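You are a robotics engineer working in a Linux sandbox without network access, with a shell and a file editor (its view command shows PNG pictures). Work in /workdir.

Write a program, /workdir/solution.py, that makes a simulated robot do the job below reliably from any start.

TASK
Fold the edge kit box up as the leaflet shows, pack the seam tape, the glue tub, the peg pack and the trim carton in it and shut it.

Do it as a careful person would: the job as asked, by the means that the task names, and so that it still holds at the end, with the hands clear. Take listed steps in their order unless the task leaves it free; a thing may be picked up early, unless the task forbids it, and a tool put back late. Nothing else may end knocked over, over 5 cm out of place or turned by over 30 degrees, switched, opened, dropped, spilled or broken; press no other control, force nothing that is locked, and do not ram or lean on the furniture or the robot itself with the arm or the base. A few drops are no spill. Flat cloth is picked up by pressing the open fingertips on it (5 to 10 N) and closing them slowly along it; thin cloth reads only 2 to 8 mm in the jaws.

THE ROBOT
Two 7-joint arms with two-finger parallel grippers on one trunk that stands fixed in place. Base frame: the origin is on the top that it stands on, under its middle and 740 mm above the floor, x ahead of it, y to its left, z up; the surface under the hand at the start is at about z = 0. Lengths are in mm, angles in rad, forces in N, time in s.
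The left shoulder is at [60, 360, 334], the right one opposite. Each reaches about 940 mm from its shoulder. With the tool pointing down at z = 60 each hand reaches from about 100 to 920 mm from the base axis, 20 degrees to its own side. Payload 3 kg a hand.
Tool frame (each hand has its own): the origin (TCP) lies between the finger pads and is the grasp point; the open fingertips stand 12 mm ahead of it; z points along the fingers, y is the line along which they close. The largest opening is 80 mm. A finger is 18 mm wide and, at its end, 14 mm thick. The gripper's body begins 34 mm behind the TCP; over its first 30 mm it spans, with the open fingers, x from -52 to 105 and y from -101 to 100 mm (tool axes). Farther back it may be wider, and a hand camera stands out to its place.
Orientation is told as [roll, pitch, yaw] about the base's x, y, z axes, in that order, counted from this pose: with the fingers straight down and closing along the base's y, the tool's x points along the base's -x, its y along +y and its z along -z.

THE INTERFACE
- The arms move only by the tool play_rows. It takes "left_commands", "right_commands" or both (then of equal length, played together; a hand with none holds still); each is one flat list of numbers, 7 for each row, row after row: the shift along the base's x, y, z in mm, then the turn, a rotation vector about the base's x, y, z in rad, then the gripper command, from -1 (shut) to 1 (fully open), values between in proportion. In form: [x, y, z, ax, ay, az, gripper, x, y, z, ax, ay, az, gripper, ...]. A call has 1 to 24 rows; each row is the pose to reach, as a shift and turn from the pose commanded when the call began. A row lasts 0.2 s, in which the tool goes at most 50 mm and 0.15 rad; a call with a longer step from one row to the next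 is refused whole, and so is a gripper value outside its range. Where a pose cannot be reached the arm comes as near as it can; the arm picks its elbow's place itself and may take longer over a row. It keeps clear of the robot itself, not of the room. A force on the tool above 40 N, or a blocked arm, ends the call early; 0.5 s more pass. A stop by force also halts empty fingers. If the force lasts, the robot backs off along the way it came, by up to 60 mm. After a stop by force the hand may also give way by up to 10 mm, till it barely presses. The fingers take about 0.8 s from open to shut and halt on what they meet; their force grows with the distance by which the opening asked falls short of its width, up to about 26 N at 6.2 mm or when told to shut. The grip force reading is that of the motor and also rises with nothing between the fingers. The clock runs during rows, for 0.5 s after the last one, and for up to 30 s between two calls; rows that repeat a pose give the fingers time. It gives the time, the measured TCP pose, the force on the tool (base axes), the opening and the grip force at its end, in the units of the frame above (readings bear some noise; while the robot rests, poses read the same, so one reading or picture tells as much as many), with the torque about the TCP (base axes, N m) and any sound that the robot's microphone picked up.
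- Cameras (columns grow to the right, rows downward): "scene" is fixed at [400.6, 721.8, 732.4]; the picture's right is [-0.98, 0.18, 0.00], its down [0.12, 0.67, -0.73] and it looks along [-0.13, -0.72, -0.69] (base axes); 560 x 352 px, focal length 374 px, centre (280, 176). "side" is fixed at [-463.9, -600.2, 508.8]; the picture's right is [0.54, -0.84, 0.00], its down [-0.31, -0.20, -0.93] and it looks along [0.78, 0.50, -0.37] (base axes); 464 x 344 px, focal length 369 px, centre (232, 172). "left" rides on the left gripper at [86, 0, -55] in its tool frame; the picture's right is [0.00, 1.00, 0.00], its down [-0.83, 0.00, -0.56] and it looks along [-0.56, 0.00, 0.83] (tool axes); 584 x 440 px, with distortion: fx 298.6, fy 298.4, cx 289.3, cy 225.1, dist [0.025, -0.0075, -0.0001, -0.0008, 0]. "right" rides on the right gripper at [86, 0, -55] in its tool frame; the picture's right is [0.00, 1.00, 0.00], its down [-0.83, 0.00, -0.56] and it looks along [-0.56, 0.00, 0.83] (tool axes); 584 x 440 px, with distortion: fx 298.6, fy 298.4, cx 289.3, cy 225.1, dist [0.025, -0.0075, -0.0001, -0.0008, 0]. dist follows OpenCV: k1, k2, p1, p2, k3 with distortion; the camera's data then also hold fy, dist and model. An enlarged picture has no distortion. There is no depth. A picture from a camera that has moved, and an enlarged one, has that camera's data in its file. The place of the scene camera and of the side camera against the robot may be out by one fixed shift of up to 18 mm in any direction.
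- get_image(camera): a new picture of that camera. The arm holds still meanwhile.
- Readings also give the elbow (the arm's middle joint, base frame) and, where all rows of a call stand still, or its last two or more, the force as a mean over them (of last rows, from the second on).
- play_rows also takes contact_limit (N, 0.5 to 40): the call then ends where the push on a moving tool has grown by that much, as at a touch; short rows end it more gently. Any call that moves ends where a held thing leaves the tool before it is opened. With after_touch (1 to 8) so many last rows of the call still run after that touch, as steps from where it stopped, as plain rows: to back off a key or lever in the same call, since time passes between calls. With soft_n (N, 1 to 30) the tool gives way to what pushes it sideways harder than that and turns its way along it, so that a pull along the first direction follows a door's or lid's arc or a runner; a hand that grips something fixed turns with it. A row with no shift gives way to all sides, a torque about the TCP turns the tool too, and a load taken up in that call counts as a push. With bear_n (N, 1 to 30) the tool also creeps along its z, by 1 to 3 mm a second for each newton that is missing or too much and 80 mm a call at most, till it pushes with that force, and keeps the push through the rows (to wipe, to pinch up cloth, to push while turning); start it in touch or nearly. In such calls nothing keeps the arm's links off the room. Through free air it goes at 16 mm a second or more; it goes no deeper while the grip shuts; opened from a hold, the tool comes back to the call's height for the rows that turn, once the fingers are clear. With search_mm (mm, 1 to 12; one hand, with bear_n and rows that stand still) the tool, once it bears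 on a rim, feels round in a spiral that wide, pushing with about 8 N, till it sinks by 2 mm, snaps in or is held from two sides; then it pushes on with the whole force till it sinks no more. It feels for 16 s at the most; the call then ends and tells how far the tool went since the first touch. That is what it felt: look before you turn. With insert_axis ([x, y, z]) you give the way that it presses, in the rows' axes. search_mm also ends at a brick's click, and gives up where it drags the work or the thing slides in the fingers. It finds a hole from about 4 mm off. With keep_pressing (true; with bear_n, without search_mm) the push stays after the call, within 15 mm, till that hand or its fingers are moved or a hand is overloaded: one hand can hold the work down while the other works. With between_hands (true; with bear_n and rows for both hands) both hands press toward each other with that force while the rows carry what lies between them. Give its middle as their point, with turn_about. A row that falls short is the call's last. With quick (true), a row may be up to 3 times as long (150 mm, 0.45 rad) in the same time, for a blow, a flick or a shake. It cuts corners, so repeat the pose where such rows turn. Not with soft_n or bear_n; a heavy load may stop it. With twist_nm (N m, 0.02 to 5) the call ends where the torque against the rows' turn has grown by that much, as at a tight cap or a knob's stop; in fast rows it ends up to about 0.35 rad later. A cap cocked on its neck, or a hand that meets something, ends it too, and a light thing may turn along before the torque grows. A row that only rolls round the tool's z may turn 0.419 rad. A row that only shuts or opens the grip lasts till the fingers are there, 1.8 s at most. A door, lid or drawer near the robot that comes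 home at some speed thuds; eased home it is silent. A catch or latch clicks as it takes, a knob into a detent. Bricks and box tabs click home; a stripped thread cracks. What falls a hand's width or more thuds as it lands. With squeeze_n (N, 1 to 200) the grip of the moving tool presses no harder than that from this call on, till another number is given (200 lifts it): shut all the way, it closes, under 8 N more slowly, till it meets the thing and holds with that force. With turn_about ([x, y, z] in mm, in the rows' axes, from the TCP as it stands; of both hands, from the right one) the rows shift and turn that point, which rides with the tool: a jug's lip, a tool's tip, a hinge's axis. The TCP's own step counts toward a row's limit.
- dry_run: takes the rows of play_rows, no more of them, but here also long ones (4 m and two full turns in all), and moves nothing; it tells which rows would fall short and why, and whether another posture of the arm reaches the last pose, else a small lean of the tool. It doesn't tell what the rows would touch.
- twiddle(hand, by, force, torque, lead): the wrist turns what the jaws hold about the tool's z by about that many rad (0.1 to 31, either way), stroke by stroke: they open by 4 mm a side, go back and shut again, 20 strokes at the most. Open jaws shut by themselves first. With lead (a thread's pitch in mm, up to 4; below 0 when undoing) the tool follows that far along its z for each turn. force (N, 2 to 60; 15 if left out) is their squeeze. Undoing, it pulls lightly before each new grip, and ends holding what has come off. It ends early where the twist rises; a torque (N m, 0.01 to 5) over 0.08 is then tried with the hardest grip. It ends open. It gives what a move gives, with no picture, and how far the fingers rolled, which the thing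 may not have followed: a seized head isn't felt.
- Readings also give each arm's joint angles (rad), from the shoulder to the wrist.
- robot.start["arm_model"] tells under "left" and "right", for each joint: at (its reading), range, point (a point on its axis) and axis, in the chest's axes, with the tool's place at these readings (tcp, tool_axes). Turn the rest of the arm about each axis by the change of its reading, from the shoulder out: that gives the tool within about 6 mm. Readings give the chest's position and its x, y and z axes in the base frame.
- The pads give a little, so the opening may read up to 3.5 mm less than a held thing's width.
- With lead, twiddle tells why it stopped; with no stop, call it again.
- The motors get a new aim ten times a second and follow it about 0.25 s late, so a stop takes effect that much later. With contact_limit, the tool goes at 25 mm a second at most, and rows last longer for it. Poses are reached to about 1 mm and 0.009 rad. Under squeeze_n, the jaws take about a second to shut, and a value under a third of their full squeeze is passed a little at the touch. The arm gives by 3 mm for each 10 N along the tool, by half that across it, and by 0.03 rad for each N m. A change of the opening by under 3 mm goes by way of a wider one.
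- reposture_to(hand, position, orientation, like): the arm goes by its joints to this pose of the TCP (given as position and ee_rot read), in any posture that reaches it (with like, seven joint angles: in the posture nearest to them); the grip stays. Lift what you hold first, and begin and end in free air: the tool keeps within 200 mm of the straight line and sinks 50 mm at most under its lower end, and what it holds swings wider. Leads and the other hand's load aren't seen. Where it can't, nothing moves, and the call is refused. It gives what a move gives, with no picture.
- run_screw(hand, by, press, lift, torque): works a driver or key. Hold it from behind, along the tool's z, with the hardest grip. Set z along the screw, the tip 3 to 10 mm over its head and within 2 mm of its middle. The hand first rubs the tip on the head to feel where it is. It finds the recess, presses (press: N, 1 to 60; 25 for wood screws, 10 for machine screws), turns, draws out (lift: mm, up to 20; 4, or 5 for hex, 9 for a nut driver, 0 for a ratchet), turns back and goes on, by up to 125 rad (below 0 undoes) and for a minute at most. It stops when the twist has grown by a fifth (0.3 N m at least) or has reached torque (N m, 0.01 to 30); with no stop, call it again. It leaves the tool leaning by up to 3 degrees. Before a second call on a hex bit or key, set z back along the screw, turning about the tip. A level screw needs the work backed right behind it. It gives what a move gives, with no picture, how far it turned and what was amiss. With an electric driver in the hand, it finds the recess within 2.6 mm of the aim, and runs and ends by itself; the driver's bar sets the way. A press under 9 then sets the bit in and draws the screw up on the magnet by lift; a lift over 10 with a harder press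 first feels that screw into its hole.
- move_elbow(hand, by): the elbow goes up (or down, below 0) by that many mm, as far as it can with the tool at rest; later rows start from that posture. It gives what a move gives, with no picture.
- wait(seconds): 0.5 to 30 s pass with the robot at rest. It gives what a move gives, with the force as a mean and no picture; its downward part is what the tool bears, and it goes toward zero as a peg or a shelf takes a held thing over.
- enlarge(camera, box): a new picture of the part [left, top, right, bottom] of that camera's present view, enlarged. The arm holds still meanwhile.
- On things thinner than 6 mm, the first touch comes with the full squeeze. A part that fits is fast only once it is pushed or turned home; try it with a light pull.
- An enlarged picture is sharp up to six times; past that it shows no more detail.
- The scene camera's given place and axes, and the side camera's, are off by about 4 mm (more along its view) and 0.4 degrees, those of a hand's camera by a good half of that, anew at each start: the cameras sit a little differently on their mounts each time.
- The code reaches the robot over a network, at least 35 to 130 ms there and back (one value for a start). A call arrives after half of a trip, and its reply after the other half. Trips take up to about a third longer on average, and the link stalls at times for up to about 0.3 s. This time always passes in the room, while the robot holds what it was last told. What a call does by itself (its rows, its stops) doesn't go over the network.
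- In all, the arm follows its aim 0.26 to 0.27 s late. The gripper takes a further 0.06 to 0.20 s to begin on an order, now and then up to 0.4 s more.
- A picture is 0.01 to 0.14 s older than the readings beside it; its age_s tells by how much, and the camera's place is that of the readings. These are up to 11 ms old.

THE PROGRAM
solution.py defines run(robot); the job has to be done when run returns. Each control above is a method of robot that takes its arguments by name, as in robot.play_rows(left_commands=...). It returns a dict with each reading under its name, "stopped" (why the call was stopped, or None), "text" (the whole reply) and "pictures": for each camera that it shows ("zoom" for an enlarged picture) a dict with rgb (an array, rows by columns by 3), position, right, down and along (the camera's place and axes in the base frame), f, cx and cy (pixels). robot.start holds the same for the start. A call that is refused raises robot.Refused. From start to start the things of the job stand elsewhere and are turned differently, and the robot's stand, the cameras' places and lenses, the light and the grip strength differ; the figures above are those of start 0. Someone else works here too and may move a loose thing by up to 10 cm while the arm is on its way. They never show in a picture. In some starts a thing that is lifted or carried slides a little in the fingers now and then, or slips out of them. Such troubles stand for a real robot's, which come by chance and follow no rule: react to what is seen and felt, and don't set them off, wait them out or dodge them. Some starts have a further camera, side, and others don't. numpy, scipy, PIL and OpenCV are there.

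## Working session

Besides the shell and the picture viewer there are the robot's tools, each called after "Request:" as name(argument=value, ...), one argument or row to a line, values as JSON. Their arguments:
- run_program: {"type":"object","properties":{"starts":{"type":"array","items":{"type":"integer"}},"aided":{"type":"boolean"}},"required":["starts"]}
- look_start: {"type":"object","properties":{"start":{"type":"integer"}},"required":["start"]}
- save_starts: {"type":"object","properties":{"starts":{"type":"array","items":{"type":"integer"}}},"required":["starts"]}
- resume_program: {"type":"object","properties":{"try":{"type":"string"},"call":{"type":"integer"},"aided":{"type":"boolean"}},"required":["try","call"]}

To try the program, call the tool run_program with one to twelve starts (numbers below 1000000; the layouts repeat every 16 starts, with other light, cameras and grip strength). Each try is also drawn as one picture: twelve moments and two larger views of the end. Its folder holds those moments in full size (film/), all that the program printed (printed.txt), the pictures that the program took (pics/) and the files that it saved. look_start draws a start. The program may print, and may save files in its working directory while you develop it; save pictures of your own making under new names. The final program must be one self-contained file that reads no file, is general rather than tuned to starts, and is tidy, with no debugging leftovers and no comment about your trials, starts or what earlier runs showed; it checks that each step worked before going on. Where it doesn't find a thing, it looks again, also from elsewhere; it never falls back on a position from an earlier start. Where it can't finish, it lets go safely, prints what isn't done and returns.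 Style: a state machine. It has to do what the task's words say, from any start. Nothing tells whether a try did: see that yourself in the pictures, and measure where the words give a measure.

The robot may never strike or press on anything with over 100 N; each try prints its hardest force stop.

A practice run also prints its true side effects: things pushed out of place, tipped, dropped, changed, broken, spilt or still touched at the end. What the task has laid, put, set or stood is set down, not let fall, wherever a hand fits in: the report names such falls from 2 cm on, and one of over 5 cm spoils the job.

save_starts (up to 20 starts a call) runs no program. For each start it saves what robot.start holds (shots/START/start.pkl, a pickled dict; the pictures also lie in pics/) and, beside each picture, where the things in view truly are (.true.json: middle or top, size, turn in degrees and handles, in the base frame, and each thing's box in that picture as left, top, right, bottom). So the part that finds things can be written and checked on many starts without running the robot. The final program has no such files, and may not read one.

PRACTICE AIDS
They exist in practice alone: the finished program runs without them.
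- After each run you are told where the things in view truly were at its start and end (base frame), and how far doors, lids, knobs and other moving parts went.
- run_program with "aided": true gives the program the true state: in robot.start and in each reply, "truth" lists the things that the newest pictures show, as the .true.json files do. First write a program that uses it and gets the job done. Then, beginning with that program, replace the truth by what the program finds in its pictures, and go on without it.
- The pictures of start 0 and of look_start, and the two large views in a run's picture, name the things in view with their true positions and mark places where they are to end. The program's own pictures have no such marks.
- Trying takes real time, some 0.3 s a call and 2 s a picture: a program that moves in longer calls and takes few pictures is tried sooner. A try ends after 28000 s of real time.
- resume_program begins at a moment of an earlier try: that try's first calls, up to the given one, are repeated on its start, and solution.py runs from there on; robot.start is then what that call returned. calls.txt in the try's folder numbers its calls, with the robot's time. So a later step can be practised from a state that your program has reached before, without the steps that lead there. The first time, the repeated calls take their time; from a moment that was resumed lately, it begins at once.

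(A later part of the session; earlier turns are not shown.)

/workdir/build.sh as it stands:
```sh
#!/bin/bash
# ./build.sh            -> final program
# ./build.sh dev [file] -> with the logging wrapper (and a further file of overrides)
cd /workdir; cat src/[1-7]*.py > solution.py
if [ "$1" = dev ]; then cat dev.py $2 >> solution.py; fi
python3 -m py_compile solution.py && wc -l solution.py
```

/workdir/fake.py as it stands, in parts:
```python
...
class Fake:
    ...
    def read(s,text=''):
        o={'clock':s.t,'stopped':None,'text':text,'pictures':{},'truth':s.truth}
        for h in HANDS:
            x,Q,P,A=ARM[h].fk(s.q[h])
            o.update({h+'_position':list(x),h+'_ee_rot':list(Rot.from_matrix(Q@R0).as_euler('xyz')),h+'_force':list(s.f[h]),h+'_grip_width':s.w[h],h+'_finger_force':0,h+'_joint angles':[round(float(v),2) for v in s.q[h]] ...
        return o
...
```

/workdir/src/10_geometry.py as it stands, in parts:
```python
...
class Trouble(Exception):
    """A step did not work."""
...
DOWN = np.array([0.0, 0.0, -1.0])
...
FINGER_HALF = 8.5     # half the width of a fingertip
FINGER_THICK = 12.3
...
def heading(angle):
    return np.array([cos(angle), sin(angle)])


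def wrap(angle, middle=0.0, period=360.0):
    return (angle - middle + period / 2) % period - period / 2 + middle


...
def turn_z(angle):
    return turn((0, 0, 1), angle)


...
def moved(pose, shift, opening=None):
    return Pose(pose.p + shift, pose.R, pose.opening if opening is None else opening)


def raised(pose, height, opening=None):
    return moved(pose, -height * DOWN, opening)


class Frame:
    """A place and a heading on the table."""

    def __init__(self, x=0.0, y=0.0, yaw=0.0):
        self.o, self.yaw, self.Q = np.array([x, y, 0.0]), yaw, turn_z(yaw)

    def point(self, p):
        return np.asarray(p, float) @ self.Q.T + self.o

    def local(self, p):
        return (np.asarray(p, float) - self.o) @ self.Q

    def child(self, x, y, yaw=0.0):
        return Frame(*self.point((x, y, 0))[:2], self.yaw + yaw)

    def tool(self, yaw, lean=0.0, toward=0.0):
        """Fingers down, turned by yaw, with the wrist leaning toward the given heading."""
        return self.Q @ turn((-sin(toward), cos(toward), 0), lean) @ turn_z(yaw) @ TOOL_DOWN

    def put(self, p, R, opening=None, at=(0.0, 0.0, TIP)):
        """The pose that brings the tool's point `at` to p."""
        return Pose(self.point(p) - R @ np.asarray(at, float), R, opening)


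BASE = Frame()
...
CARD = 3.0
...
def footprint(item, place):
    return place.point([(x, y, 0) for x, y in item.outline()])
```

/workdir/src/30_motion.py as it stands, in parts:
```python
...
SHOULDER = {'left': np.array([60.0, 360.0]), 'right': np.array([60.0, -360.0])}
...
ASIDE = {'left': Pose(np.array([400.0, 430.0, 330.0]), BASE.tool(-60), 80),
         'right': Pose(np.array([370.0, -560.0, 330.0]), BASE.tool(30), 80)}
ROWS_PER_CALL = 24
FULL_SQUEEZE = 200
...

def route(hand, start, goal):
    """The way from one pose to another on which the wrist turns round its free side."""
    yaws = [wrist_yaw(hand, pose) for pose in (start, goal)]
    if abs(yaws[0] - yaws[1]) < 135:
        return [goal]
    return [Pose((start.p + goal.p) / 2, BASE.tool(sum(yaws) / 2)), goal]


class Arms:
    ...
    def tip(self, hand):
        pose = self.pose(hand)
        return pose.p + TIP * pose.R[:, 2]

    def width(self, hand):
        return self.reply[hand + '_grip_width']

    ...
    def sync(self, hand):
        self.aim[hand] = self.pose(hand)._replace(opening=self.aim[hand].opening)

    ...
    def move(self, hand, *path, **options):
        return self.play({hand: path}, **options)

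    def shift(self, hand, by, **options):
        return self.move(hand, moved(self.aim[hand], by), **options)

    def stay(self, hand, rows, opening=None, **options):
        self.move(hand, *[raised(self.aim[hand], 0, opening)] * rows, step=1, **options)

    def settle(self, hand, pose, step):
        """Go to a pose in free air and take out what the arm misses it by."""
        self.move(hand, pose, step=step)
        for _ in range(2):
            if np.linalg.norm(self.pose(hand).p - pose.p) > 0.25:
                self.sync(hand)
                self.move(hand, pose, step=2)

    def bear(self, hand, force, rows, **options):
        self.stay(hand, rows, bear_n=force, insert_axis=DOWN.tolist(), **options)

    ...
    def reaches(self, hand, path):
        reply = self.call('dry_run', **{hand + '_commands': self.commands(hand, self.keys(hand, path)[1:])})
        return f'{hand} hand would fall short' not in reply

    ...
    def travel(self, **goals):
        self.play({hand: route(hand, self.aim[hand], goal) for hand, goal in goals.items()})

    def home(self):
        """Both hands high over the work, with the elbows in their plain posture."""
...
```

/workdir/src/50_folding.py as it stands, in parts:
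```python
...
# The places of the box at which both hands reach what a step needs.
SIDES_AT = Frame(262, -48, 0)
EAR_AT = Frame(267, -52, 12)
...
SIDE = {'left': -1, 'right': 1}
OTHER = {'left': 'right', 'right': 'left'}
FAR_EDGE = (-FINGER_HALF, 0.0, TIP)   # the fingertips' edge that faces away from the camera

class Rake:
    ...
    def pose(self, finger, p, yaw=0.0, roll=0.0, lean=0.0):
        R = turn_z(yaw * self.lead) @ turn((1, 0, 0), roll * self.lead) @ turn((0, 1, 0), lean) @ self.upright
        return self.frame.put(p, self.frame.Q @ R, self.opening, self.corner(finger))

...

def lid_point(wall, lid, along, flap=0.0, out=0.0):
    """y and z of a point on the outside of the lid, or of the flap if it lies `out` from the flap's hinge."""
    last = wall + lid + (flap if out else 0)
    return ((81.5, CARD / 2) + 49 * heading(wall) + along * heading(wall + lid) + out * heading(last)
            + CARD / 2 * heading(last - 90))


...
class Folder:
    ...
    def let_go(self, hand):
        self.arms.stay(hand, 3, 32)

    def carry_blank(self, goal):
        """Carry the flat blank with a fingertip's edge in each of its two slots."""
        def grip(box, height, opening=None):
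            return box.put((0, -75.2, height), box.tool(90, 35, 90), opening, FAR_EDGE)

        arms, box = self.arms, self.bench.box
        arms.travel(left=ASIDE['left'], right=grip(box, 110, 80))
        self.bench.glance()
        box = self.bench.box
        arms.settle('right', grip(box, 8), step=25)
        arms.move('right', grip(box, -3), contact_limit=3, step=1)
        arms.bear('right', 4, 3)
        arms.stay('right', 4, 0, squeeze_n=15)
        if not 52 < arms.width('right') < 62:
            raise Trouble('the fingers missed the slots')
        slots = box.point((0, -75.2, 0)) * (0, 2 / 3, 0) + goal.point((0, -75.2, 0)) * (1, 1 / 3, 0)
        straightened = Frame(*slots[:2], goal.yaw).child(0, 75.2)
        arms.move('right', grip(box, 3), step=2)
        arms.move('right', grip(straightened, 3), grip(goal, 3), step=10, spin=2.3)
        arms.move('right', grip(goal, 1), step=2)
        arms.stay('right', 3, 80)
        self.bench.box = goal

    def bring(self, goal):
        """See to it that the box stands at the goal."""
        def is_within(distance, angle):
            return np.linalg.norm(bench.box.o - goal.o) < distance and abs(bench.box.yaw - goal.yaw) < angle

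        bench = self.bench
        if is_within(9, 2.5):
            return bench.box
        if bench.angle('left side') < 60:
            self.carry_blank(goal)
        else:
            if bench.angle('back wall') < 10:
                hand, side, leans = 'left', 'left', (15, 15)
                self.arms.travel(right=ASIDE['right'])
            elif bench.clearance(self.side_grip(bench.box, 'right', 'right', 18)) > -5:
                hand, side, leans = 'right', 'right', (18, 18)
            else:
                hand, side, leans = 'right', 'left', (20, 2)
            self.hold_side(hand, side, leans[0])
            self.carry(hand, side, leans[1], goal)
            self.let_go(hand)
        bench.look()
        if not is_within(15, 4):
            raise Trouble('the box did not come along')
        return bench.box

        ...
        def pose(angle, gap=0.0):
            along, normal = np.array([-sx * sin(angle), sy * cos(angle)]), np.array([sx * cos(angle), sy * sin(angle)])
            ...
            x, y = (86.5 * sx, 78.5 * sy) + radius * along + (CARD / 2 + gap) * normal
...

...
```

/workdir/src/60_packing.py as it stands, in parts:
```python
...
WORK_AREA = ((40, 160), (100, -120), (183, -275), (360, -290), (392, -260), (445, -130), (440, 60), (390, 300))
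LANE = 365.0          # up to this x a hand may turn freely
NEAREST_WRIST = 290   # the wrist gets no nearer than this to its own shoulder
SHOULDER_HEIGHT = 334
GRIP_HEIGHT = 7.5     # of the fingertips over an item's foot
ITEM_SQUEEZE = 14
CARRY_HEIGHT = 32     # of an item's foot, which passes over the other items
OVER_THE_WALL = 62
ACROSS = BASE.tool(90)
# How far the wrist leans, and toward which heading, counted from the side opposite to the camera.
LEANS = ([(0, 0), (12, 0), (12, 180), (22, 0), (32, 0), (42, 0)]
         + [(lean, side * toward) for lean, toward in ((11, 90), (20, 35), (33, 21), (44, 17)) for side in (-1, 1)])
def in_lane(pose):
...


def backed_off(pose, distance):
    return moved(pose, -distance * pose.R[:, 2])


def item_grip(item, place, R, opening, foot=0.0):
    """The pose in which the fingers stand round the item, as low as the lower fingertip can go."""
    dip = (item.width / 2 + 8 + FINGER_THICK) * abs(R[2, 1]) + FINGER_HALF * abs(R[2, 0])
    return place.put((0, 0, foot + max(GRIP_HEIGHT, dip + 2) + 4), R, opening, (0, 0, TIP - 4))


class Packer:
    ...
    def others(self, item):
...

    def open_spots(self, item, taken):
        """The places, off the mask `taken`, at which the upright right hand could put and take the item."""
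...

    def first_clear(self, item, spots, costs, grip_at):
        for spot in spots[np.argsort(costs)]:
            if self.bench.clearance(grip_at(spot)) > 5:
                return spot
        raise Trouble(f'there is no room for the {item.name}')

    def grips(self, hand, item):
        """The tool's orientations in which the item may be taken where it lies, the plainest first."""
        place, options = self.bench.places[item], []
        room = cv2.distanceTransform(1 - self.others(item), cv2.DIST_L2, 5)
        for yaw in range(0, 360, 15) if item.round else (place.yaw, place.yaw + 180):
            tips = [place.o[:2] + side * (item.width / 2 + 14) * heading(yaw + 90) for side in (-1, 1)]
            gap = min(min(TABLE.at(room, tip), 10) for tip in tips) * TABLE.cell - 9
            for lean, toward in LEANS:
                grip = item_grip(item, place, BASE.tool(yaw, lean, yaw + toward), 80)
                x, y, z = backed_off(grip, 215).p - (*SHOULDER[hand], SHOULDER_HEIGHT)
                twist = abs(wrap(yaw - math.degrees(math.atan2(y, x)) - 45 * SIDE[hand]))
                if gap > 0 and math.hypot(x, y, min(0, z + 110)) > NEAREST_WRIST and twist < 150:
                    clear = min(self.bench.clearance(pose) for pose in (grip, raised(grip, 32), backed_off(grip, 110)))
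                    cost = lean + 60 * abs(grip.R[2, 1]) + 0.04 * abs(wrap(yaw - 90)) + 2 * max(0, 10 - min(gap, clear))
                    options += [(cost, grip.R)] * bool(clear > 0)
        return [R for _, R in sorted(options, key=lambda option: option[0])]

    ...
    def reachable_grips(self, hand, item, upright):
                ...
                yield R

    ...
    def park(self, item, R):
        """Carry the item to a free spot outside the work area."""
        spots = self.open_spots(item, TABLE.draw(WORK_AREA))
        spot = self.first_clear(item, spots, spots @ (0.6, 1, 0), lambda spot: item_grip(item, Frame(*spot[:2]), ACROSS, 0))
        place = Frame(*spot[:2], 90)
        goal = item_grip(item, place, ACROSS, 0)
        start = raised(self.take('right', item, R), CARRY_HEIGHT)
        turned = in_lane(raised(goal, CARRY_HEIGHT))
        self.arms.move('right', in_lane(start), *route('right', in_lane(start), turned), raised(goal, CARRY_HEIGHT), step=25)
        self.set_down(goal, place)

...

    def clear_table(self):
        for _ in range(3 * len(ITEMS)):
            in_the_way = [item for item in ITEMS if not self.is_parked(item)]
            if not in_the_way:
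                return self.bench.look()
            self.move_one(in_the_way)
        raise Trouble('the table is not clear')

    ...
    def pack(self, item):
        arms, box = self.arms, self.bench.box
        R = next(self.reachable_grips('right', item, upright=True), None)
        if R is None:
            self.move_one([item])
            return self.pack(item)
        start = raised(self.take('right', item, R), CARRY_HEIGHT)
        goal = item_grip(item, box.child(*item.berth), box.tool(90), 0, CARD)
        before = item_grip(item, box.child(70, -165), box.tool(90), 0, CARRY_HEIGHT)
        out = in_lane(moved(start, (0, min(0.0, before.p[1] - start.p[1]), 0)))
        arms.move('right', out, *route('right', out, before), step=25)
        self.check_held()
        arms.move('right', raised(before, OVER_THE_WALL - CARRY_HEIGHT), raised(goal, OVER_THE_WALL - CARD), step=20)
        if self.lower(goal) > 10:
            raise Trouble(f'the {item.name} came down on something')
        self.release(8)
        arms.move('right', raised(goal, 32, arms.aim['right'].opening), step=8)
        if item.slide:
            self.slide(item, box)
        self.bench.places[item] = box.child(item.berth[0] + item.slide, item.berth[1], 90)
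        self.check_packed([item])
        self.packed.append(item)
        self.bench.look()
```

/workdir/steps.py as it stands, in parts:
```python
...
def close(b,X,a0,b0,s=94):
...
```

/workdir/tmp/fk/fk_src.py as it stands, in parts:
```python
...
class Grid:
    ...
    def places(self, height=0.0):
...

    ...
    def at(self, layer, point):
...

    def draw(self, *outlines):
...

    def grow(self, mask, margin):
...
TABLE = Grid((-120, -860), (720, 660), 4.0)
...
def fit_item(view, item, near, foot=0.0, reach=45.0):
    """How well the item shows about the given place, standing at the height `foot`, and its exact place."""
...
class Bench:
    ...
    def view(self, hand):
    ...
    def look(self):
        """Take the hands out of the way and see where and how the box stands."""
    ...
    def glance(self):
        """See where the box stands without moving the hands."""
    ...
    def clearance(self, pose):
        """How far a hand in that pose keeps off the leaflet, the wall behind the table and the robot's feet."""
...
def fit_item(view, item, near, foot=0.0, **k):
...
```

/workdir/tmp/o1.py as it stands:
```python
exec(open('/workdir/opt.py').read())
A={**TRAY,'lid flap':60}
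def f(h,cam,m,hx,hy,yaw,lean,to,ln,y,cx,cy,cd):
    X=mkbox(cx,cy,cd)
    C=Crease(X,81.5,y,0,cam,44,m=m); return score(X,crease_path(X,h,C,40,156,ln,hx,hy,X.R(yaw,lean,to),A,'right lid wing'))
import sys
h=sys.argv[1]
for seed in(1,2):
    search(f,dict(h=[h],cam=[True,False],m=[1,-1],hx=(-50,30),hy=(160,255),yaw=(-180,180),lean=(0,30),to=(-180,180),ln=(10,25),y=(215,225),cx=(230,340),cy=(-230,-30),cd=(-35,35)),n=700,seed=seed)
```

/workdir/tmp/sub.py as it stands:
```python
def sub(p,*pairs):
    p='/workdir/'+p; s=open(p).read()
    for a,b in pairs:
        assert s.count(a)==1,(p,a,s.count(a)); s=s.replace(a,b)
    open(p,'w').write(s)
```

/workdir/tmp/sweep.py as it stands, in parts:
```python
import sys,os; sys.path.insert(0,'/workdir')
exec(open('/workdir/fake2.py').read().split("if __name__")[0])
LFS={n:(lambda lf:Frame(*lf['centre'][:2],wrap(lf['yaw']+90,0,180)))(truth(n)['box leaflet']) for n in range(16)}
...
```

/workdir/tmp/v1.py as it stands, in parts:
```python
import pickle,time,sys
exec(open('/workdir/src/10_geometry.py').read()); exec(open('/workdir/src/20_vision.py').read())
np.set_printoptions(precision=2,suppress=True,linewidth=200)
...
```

```bash
cd /workdir; python3 - <<'E'
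exec(open('tmp/sub.py').read())
sub('src/50_folding.py',("SIDES_AT = Frame(262, -48, 0)","SIDES_AT = Frame(269, -48, 0)\nHALFWAY_AT = Frame(278, -150, 12)"))
s=open('src/50_folding.py').read()
a=s.index("    def carry_blank(self, goal):"); b=s.index("    def bring(self, goal):")
s=s[:a]+'''    def carry_blank(self, hand, goal):
        """Carry the flat blank with a fingertip's edge in each of its two slots."""
        arms, box = self.arms, self.bench.box
        arms.travel(**{hand: slot_grip(box, 110, 80), OTHER[hand]: ASIDE[OTHER[hand]]})
        self.bench.glance()
        box = self.bench.box
        arms.settle(hand, slot_grip(box, 8), step=25)
        arms.move(hand, slot_grip(box, -3), contact_limit=3, step=1)
        arms.bear(hand, 4, 3)
        arms.stay(hand, 4, 0, squeeze_n=15)
        if not 52 < arms.width(hand) < 62:
            raise Trouble('the fingers missed the slots')
        slots = box.point(SLOTS) * (0, 2 / 3, 0) + goal.point(SLOTS) * (1, 1 / 3, 0)
        straightened = Frame(*slots[:2], goal.yaw).child(0, -SLOTS[1])
        arms.move(hand, slot_grip(box, 3), step=2)
        arms.move(hand, slot_grip(straightened, 3), slot_grip(goal, 3), step=10, spin=2.3)
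        arms.move(hand, slot_grip(goal, 1), step=2)
        arms.stay(hand, 3, 80)
        self.bench.box = goal
        self.bench.look()

'''+s[b:]
open('src/50_folding.py','w').write(s)
sub('src/50_folding.py',("""            self.carry_blank(goal)
""","""            if shoulder_room('right', slot_grip(bench.box, 110)) < NEAREST_WRIST - 15:
                self.carry_blank('left', HALFWAY_AT)
            self.carry_blank('right', goal)
"""),("""            self.let_go(hand)
        bench.look()
""","""            self.let_go(hand)
            bench.look()
"""),("""def lid_point(""",'''def slot_grip(box, height, opening=None):
    return box.put(np.add(SLOTS, (0, 0, height)), box.tool(90, 35, 90), opening, FAR_EDGE)


def lid_point('''),("FAR_EDGE = (-FINGER_HALF","SLOTS = (0, -75.2, 0)\nFAR_EDGE = (-FINGER_HALF"))
sub('src/30_motion.py',("ROWS_PER_CALL = 24","SHOULDER_HEIGHT = 334\nNEAREST_WRIST = 290   # the wrist gets no nearer than this to its own shoulder\nROWS_PER_CALL = 24"),
("def route(",'''def shoulder_room(hand, pose):
    """The wrist's distance from its shoulder, at the worst place between the pose and 110 mm over it."""
    x, y, z = backed_off(pose, 215).p - (*SHOULDER[hand], SHOULDER_HEIGHT)
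    return math.hypot(x, y, min(0, z + 110))


def route('''))
sub('src/10_geometry.py',("class Frame:",'''def backed_off(pose, distance):
    return moved(pose, -distance * pose.R[:, 2])


class Frame:'''))
sub('src/60_packing.py',("NEAREST_WRIST = 290   # the wrist gets no nearer than this to its own shoulder\nSHOULDER_HEIGHT = 334\n",""),
("""def backed_off(pose, distance):
    return moved(pose, -distance * pose.R[:, 2])
""",'''def span(item, place, R):
    """The item's size along the line on which the fingers close."""
    return item.length if abs(R[:, 1] @ place.Q[:, 0]) > 0.7 else item.width
'''),
("""def item_grip(item, place, R, opening, foot=0.0):
    \"\"\"The pose in which the fingers stand round the item, as low as the lower fingertip can go.\"\"\"
    dip = (item.width / 2 + 8 + FINGER_THICK) * abs(R[2, 1]) + FINGER_HALF * abs(R[2, 0])
""","""def item_grip(item, place, R, foot=0.0):
    \"\"\"The pose in which the open fingers stand round the item, as low as the lower fingertip can go.\"\"\"
    opening = min(80, span(item, place, R) + 16)
    dip = (opening / 2 + FINGER_THICK) * abs(R[2, 1]) + FINGER_HALF * abs(R[2, 0])
"""))
s=open('src/60_packing.py').read()
a=s.index("    def grips(self, hand, item):"); b=s.index("    def clear_table(self):")
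s=s[:a]+'''    def grips(self, hand, item, plain):
        """The tool's orientations in which the item may be taken where it lies, the best first.

        A plain grip is upright and across the item's width.
        """
        place, options = self.bench.places[item], []
        room = cv2.distanceTransform(1 - self.others(item), cv2.DIST_L2, 5)
        for yaw in place.yaw + np.arange(0, 360, 15 if item.round else 180 if plain or item.length > 72 else 90):
            size = span(item, place, BASE.tool(yaw))
            tips = [place.o[:2] + side * (size / 2 + 14) * heading(yaw + 90) for side in (-1, 1)]
            gap = min(min(TABLE.at(room, tip), 10) for tip in tips) * TABLE.cell - 9
            x, y = place.o[:2] - SHOULDER[hand]
            if gap < 0 or abs(wrap(yaw - math.degrees(math.atan2(y, x)) - 45 * SIDE[hand])) > 150:
                continue
            for lean, toward in LEANS[:1] if plain else LEANS:
                grip = item_grip(item, place, BASE.tool(yaw, lean, yaw + toward))
                clear = min(self.bench.clearance(pose) for pose in (grip, raised(grip, 32), backed_off(grip, 110)))
                if clear > 0 and shoulder_room(hand, grip) > NEAREST_WRIST:
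                    effort = lean + 60 * abs(grip.R[2, 1]) + size - item.width + 0.04 * abs(wrap(yaw - 90))
                    options.append((effort + 2 * max(0, 10 - min(gap, clear)), grip.R))
        return [R for _, R in sorted(options, key=lambda option: option[0])]

    def is_parked(self, item):
        in_the_way = TABLE.grow(TABLE.draw(WORK_AREA), 16) & TABLE.draw(footprint(item, self.bench.places[item]))
        return not in_the_way.any() and bool(self.grips('right', item, plain=True))

    def approach(self, hand, grip):
        """The way to the pose from which the hand looks at the item before it takes it."""
        hover = backed_off(grip, 110)
        gate = raised(moved(hover, (np.clip(hover.p[0], 240, LANE) - hover.p[0], 0, 0)), 60)
        if shoulder_room(hand, gate) < NEAREST_WRIST + 20:
            gate = raised(hover, 30)
        return route(hand, self.arms.aim[hand], gate) + [hover]

    def reachable_grip(self, hand, item, plain):
        for R in self.grips(hand, item, plain)[:16]:
            grip = item_grip(item, self.bench.places[item], R)
            if self.arms.reaches(hand, self.approach(hand, grip) + [grip, raised(grip, CARRY_HEIGHT)]):
                return grip
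        return None

    # -- taking and setting down

    def spot(self, hand, item, foot=0.0):
        """Find the item in the hand's picture, about where it is thought to be. Tells whether it lay there."""
        known = self.bench.places[item]
        score, place = fit_item(self.bench.view(hand), item, known, foot)
        if score < (0.5 if foot else 0.85):
            raise Trouble(f'the {item.name} is not where it was')
        place = Frame(*place.o[:2], known.yaw + (0 if item.round else wrap(place.yaw - known.yaw, 0, 180)))
        self.bench.places[item] = place
        return np.linalg.norm(place.o - known.o) < 15 and abs(place.yaw - known.yaw) < 15

    def check_held(self):
        hand, item, size = self.held
        if not size - 6 < self.arms.width(hand) < size + 3:
            raise Trouble(f'the {item.name} is not between the fingers')

    def take(self, hand, item, grip):
        """Grip the item and lift it. Gives the pose in which it was gripped."""
        arms, known = self.arms, self.bench.places[item]
        arms.move(hand, *self.approach(hand, grip))
        if not self.spot(hand, item):
            raise Trouble(f'the {item.name} has been moved')
        place = self.bench.places[item]
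        grip = item_grip(item, place, turn_z(place.yaw - known.yaw) @ grip.R)
        arms.move(hand, raised(grip, item.height + 5))
        if arms.move(hand, grip, contact_limit=4, step=4):
            raise Trouble(f'a finger came down on something beside the {item.name}')
        arms.stay(hand, 2, 0, squeeze_n=ITEM_SQUEEZE)
        self.held = Held(hand, item, span(item, place, grip.R))
        self.check_held()
        arms.move(hand, raised(grip, CARRY_HEIGHT, 0), step=10)
        self.check_held()
        return grip

    def convey(self, *path, step=25):
        self.arms.move(self.held.hand, *[raised(pose, 0, 0) for pose in path], step=step)
        self.check_held()

    def lower(self, grip):
        """Lower the held item till it bears on something. Gives how far above the pose `grip` that was."""
        hand = self.held.hand
        if not self.arms.move(hand, raised(grip, 8, 0), contact_limit=3, step=5):
            self.arms.move(hand, raised(grip, -6, 0), contact_limit=2, step=1.5)
        return self.arms.pose(hand).p[2] - grip.p[2]

    def release(self, play):
        self.arms.stay(self.held.hand, 3, min(80, self.held.size + play))
        self.held = None

    def set_down(self, grip, place):
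        hand, item, _ = self.held
        self.lower(grip)
        self.release(16)
        self.bench.places[item] = place
        self.arms.move(hand, raised(grip, 30), backed_off(grip, 110), step=20)
        self.spot(hand, item)
        self.arms.move(hand, raised(in_lane(self.arms.aim[hand]), 70))

    def put_aside(self):
        """Set down whatever a hand still holds, where it is."""
        if self.held:
            hand = self.held.hand
            self.arms.sync(hand)
            self.arms.shift(hand, (self.arms.tip(hand)[2] - GRIP_HEIGHT + 3) * DOWN, contact_limit=2.5, step=3)
            self.release(8)

    # -- clearing the table

    def park(self, item, grip):
        """Carry the item to a free spot outside the work area."""
        spots = self.open_spots(item, TABLE.draw(WORK_AREA))
        place = self.first_clear(item, spots, spots @ (0.6, 1, 0), ACROSS, 90)
        goal = item_grip(item, place, ACROSS)
        start, end = raised(self.take('right', item, grip), CARRY_HEIGHT), raised(goal, CARRY_HEIGHT)
        self.convey(in_lane(start), *route('right', in_lane(start), in_lane(end)), end)
        self.set_down(goal, place)

    def fetch(self, hand, item, grip):
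        """Carry the item, without turning it, to the nearest spot at which the upright right hand can take it."""
        origin = self.bench.places[item]
        spots = self.open_spots(item, TABLE.grow(self.others(item), 25))
        spots = spots[np.linalg.norm(spots[:, :2] - SHOULDER[hand], axis=1) < 720]
        place = self.first_clear(item, spots, np.linalg.norm(spots - origin.o, axis=1), grip.R, origin.yaw)
        goal = moved(self.take(hand, item, grip), place.o - self.bench.places[item].o)
        self.convey(raised(goal, CARRY_HEIGHT))
        self.set_down(goal, place)

    def move_one(self, items):
        """Park one of the items, or else fetch one from where it is hard to take."""
        for hand, plain in (('right', True), ('right', False), ('left', False)):
            if not plain:
                self.arms.home()
            self.arms.travel(**{OTHER[hand]: ASIDE[OTHER[hand]]})
            for item in items:
                grip = self.reachable_grip(hand, item, plain)
                if grip and plain:
                    return self.park(item, grip)
                if grip:
                    self.fetch(hand, item, grip)
                    return self.arms.home()
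        raise Trouble('no hand reaches the ' + ' or the '.join(item.name for item in items))

'''+s[b:]
open('src/60_packing.py','w').write(s)
sub('src/60_packing.py',("""    def first_clear(self, item, spots, costs, grip_at):
        for spot in spots[np.argsort(costs)]:
            if self.bench.clearance(grip_at(spot)) > 5:
                return spot
""","""    def first_clear(self, item, spots, costs, R, yaw):
        \"\"\"The cheapest of the spots at which the hand has room, both as it comes and upright.\"\"\"
        for x, y, _ in spots[np.argsort(costs)]:
            place = Frame(x, y, yaw)
            if min(self.bench.clearance(item_grip(item, place, tool)) for tool in (R, BASE.tool(yaw))) > 5:
                return place
"""),("ACROSS = BASE.tool(90)\n","ACROSS = BASE.tool(90)\nHeld = namedtuple('Held', 'hand item size')\n"),
("""        R = next(self.reachable_grips('right', item, upright=True), None)
        if R is None:
""","""        grip = self.reachable_grip('right', item, plain=True)
        if not grip:
"""),("""        start = raised(self.take('right', item, R), CARRY_HEIGHT)
        goal = item_grip(item, box.child(*item.berth), box.tool(90), 0, CARD)
        before = item_grip(item, box.child(70, -165), box.tool(90), 0, CARRY_HEIGHT)
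""","""        start = raised(self.take('right', item, grip), CARRY_HEIGHT)
        goal = item_grip(item, box.child(*item.berth, 90), box.tool(90), CARD)
        before = item_grip(item, box.child(60, -165, 90), box.tool(90), CARRY_HEIGHT)
"""),("""        arms.move('right', out, *route('right', out, before), step=25)
        self.check_held()
        arms.move('right', raised(before, OVER_THE_WALL - CARRY_HEIGHT), raised(goal, OVER_THE_WALL - CARD), step=20)
""","""        self.convey(out, *route('right', out, before))
        self.convey(raised(before, OVER_THE_WALL - CARRY_HEIGHT), raised(goal, OVER_THE_WALL - CARD), step=20)
"""))
sub('fake2.py',("lower:5","lower:4"))
E
(STOP="fold up the right side" python3 fake2.py 0 1 2 3 4 5 6 7 > tmp/f1.txt 2>&1 &  STOP="fold up the right side" python3 fake2.py 8 9 10 11 12 13 14 15 > tmp/f2.txt 2>&1; wait); cat tmp/f1.txt tmp/f2.txt | grep -v "WARN\|^Not done\|bulge @ lift_edge" | uniq | cut -c1-150
```

```text
## layout 0
   t 335 seam tape(452.0,-368.0,90.0) glue tub(536.0,-368.0,90.0) peg pack(452.0,-288.0,90.0) trim carton(372.0,-360.0,90.0)
## layout 1
   t 212 seam tape(356.0,-584.0,0.0) glue tub(252.0,-728.0,0.0) peg pack(380.0,-480.0,-45.0) trim carton(255.0,-629.0,-80.0)
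   leaflet -0 right @ take:9<fetch:6 |clear the table
## layout 2
   t 285 seam tape(372.0,-368.0,90.0) glue tub(528.0,-368.0,90.0) peg pack(452.0,-356.0,90.0) trim carton(460.0,-268.0,90.0)
## layout 3
   t 296 seam tape(460.0,-268.0,90.0) glue tub(492.0,-184.0,90.0) peg pack(568.0,-168.0,90.0) trim carton(540.0,-256.0,90.0)
## layout 4
   t 318 seam tape(536.0,-264.0,90.0) glue tub(456.0,-268.0,90.0) peg pack(496.0,-184.0,90.0) trim carton(496.0,-96.0,90.0)
   feet 2 right(30, 0) @ take:9<fetch:6 |clear the table
## layout 5
   t 300 seam tape(496.0,-176.0,90.0) glue tub(580.0,-184.0,90.0) peg pack(464.0,-256.0,90.0) trim carton(536.0,-256.0,90.0)
   feet 2 left(60, -360) @ take:14<fetch:6 |clear the table
## layout 6
   t 250 seam tape(252.0,-604.0,0.0) glue tub(450.0,-432.0,0.0) peg pack(252.0,-708.0,9.0) trim carton(344.0,-488.0,34.0)
   reach -13  @ take:3<fetch:6 |clear the table
   reach -11  @ move_one:12<clear_table:5 |clear the table
## layout 7
   t 207 seam tape(460.0,-268.0,90.0) glue tub(544.0,-268.0,90.0) peg pack(492.0,-188.0,90.0) trim carton(564.0,-196.0,90.0)
## layout 8
   t 364 seam tape(428.0,-316.0,90.0) glue tub(512.0,-320.0,90.0) peg pack(472.0,-236.0,90.0) trim carton(544.0,-248.0,90.0)
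   feet -7 right(-25, 0) @ take:3<fetch:6 |clear the table
   mast-arm 3 right.bulge @ take:3<fetch:6 |clear the table
## layout 9
   t 287 seam tape(428.0,-316.0,90.0) glue tub(584.0,-316.0,90.0) peg pack(508.0,-304.0,90.0) trim carton(480.0,-216.0,90.0)
## layout 10
   t 337 seam tape(500.0,-316.0,90.0) glue tub(420.0,-320.0,90.0) peg pack(472.0,-236.0,90.0) trim carton(544.0,-240.0,90.0)
   feet -2 right(30, 0) @ take:8<fetch:6 |clear the table
   mast-arm -3 left.bulge @ take:3<fetch:6 |clear the table
## layout 11
   t 239 seam tape(372.0,-368.0,90.0) glue tub(452.0,-280.0,90.0) peg pack(452.0,-356.0,90.0) trim carton(524.0,-356.0,90.0)
## layout 12
   t 288 seam tape(428.0,-316.0,90.0) glue tub(588.0,-316.0,90.0) peg pack(480.0,-220.0,90.0) trim carton(508.0,-308.0,90.0)
## layout 13
   t 278 seam tape(372.0,-368.0,90.0) glue tub(528.0,-368.0,90.0) peg pack(452.0,-356.0,90.0) trim carton(460.0,-268.0,90.0)
## layout 14
   t 280 seam tape(496.0,-176.0,90.0) glue tub(580.0,-184.0,90.0) peg pack(464.0,-256.0,90.0) trim carton(536.0,-256.0,90.0)
## layout 15
   t 284 seam tape(464.0,-368.0,90.0) glue tub(548.0,-368.0,90.0) peg pack(372.0,-356.0,90.0) trim carton(448.0,-292.0,90.0)
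```

```bash
cd /workdir; echo "TRIES = 2" > tmp/o1.py; ./build.sh dev tmp/o1.py
```

```text
1754 solution.py
```

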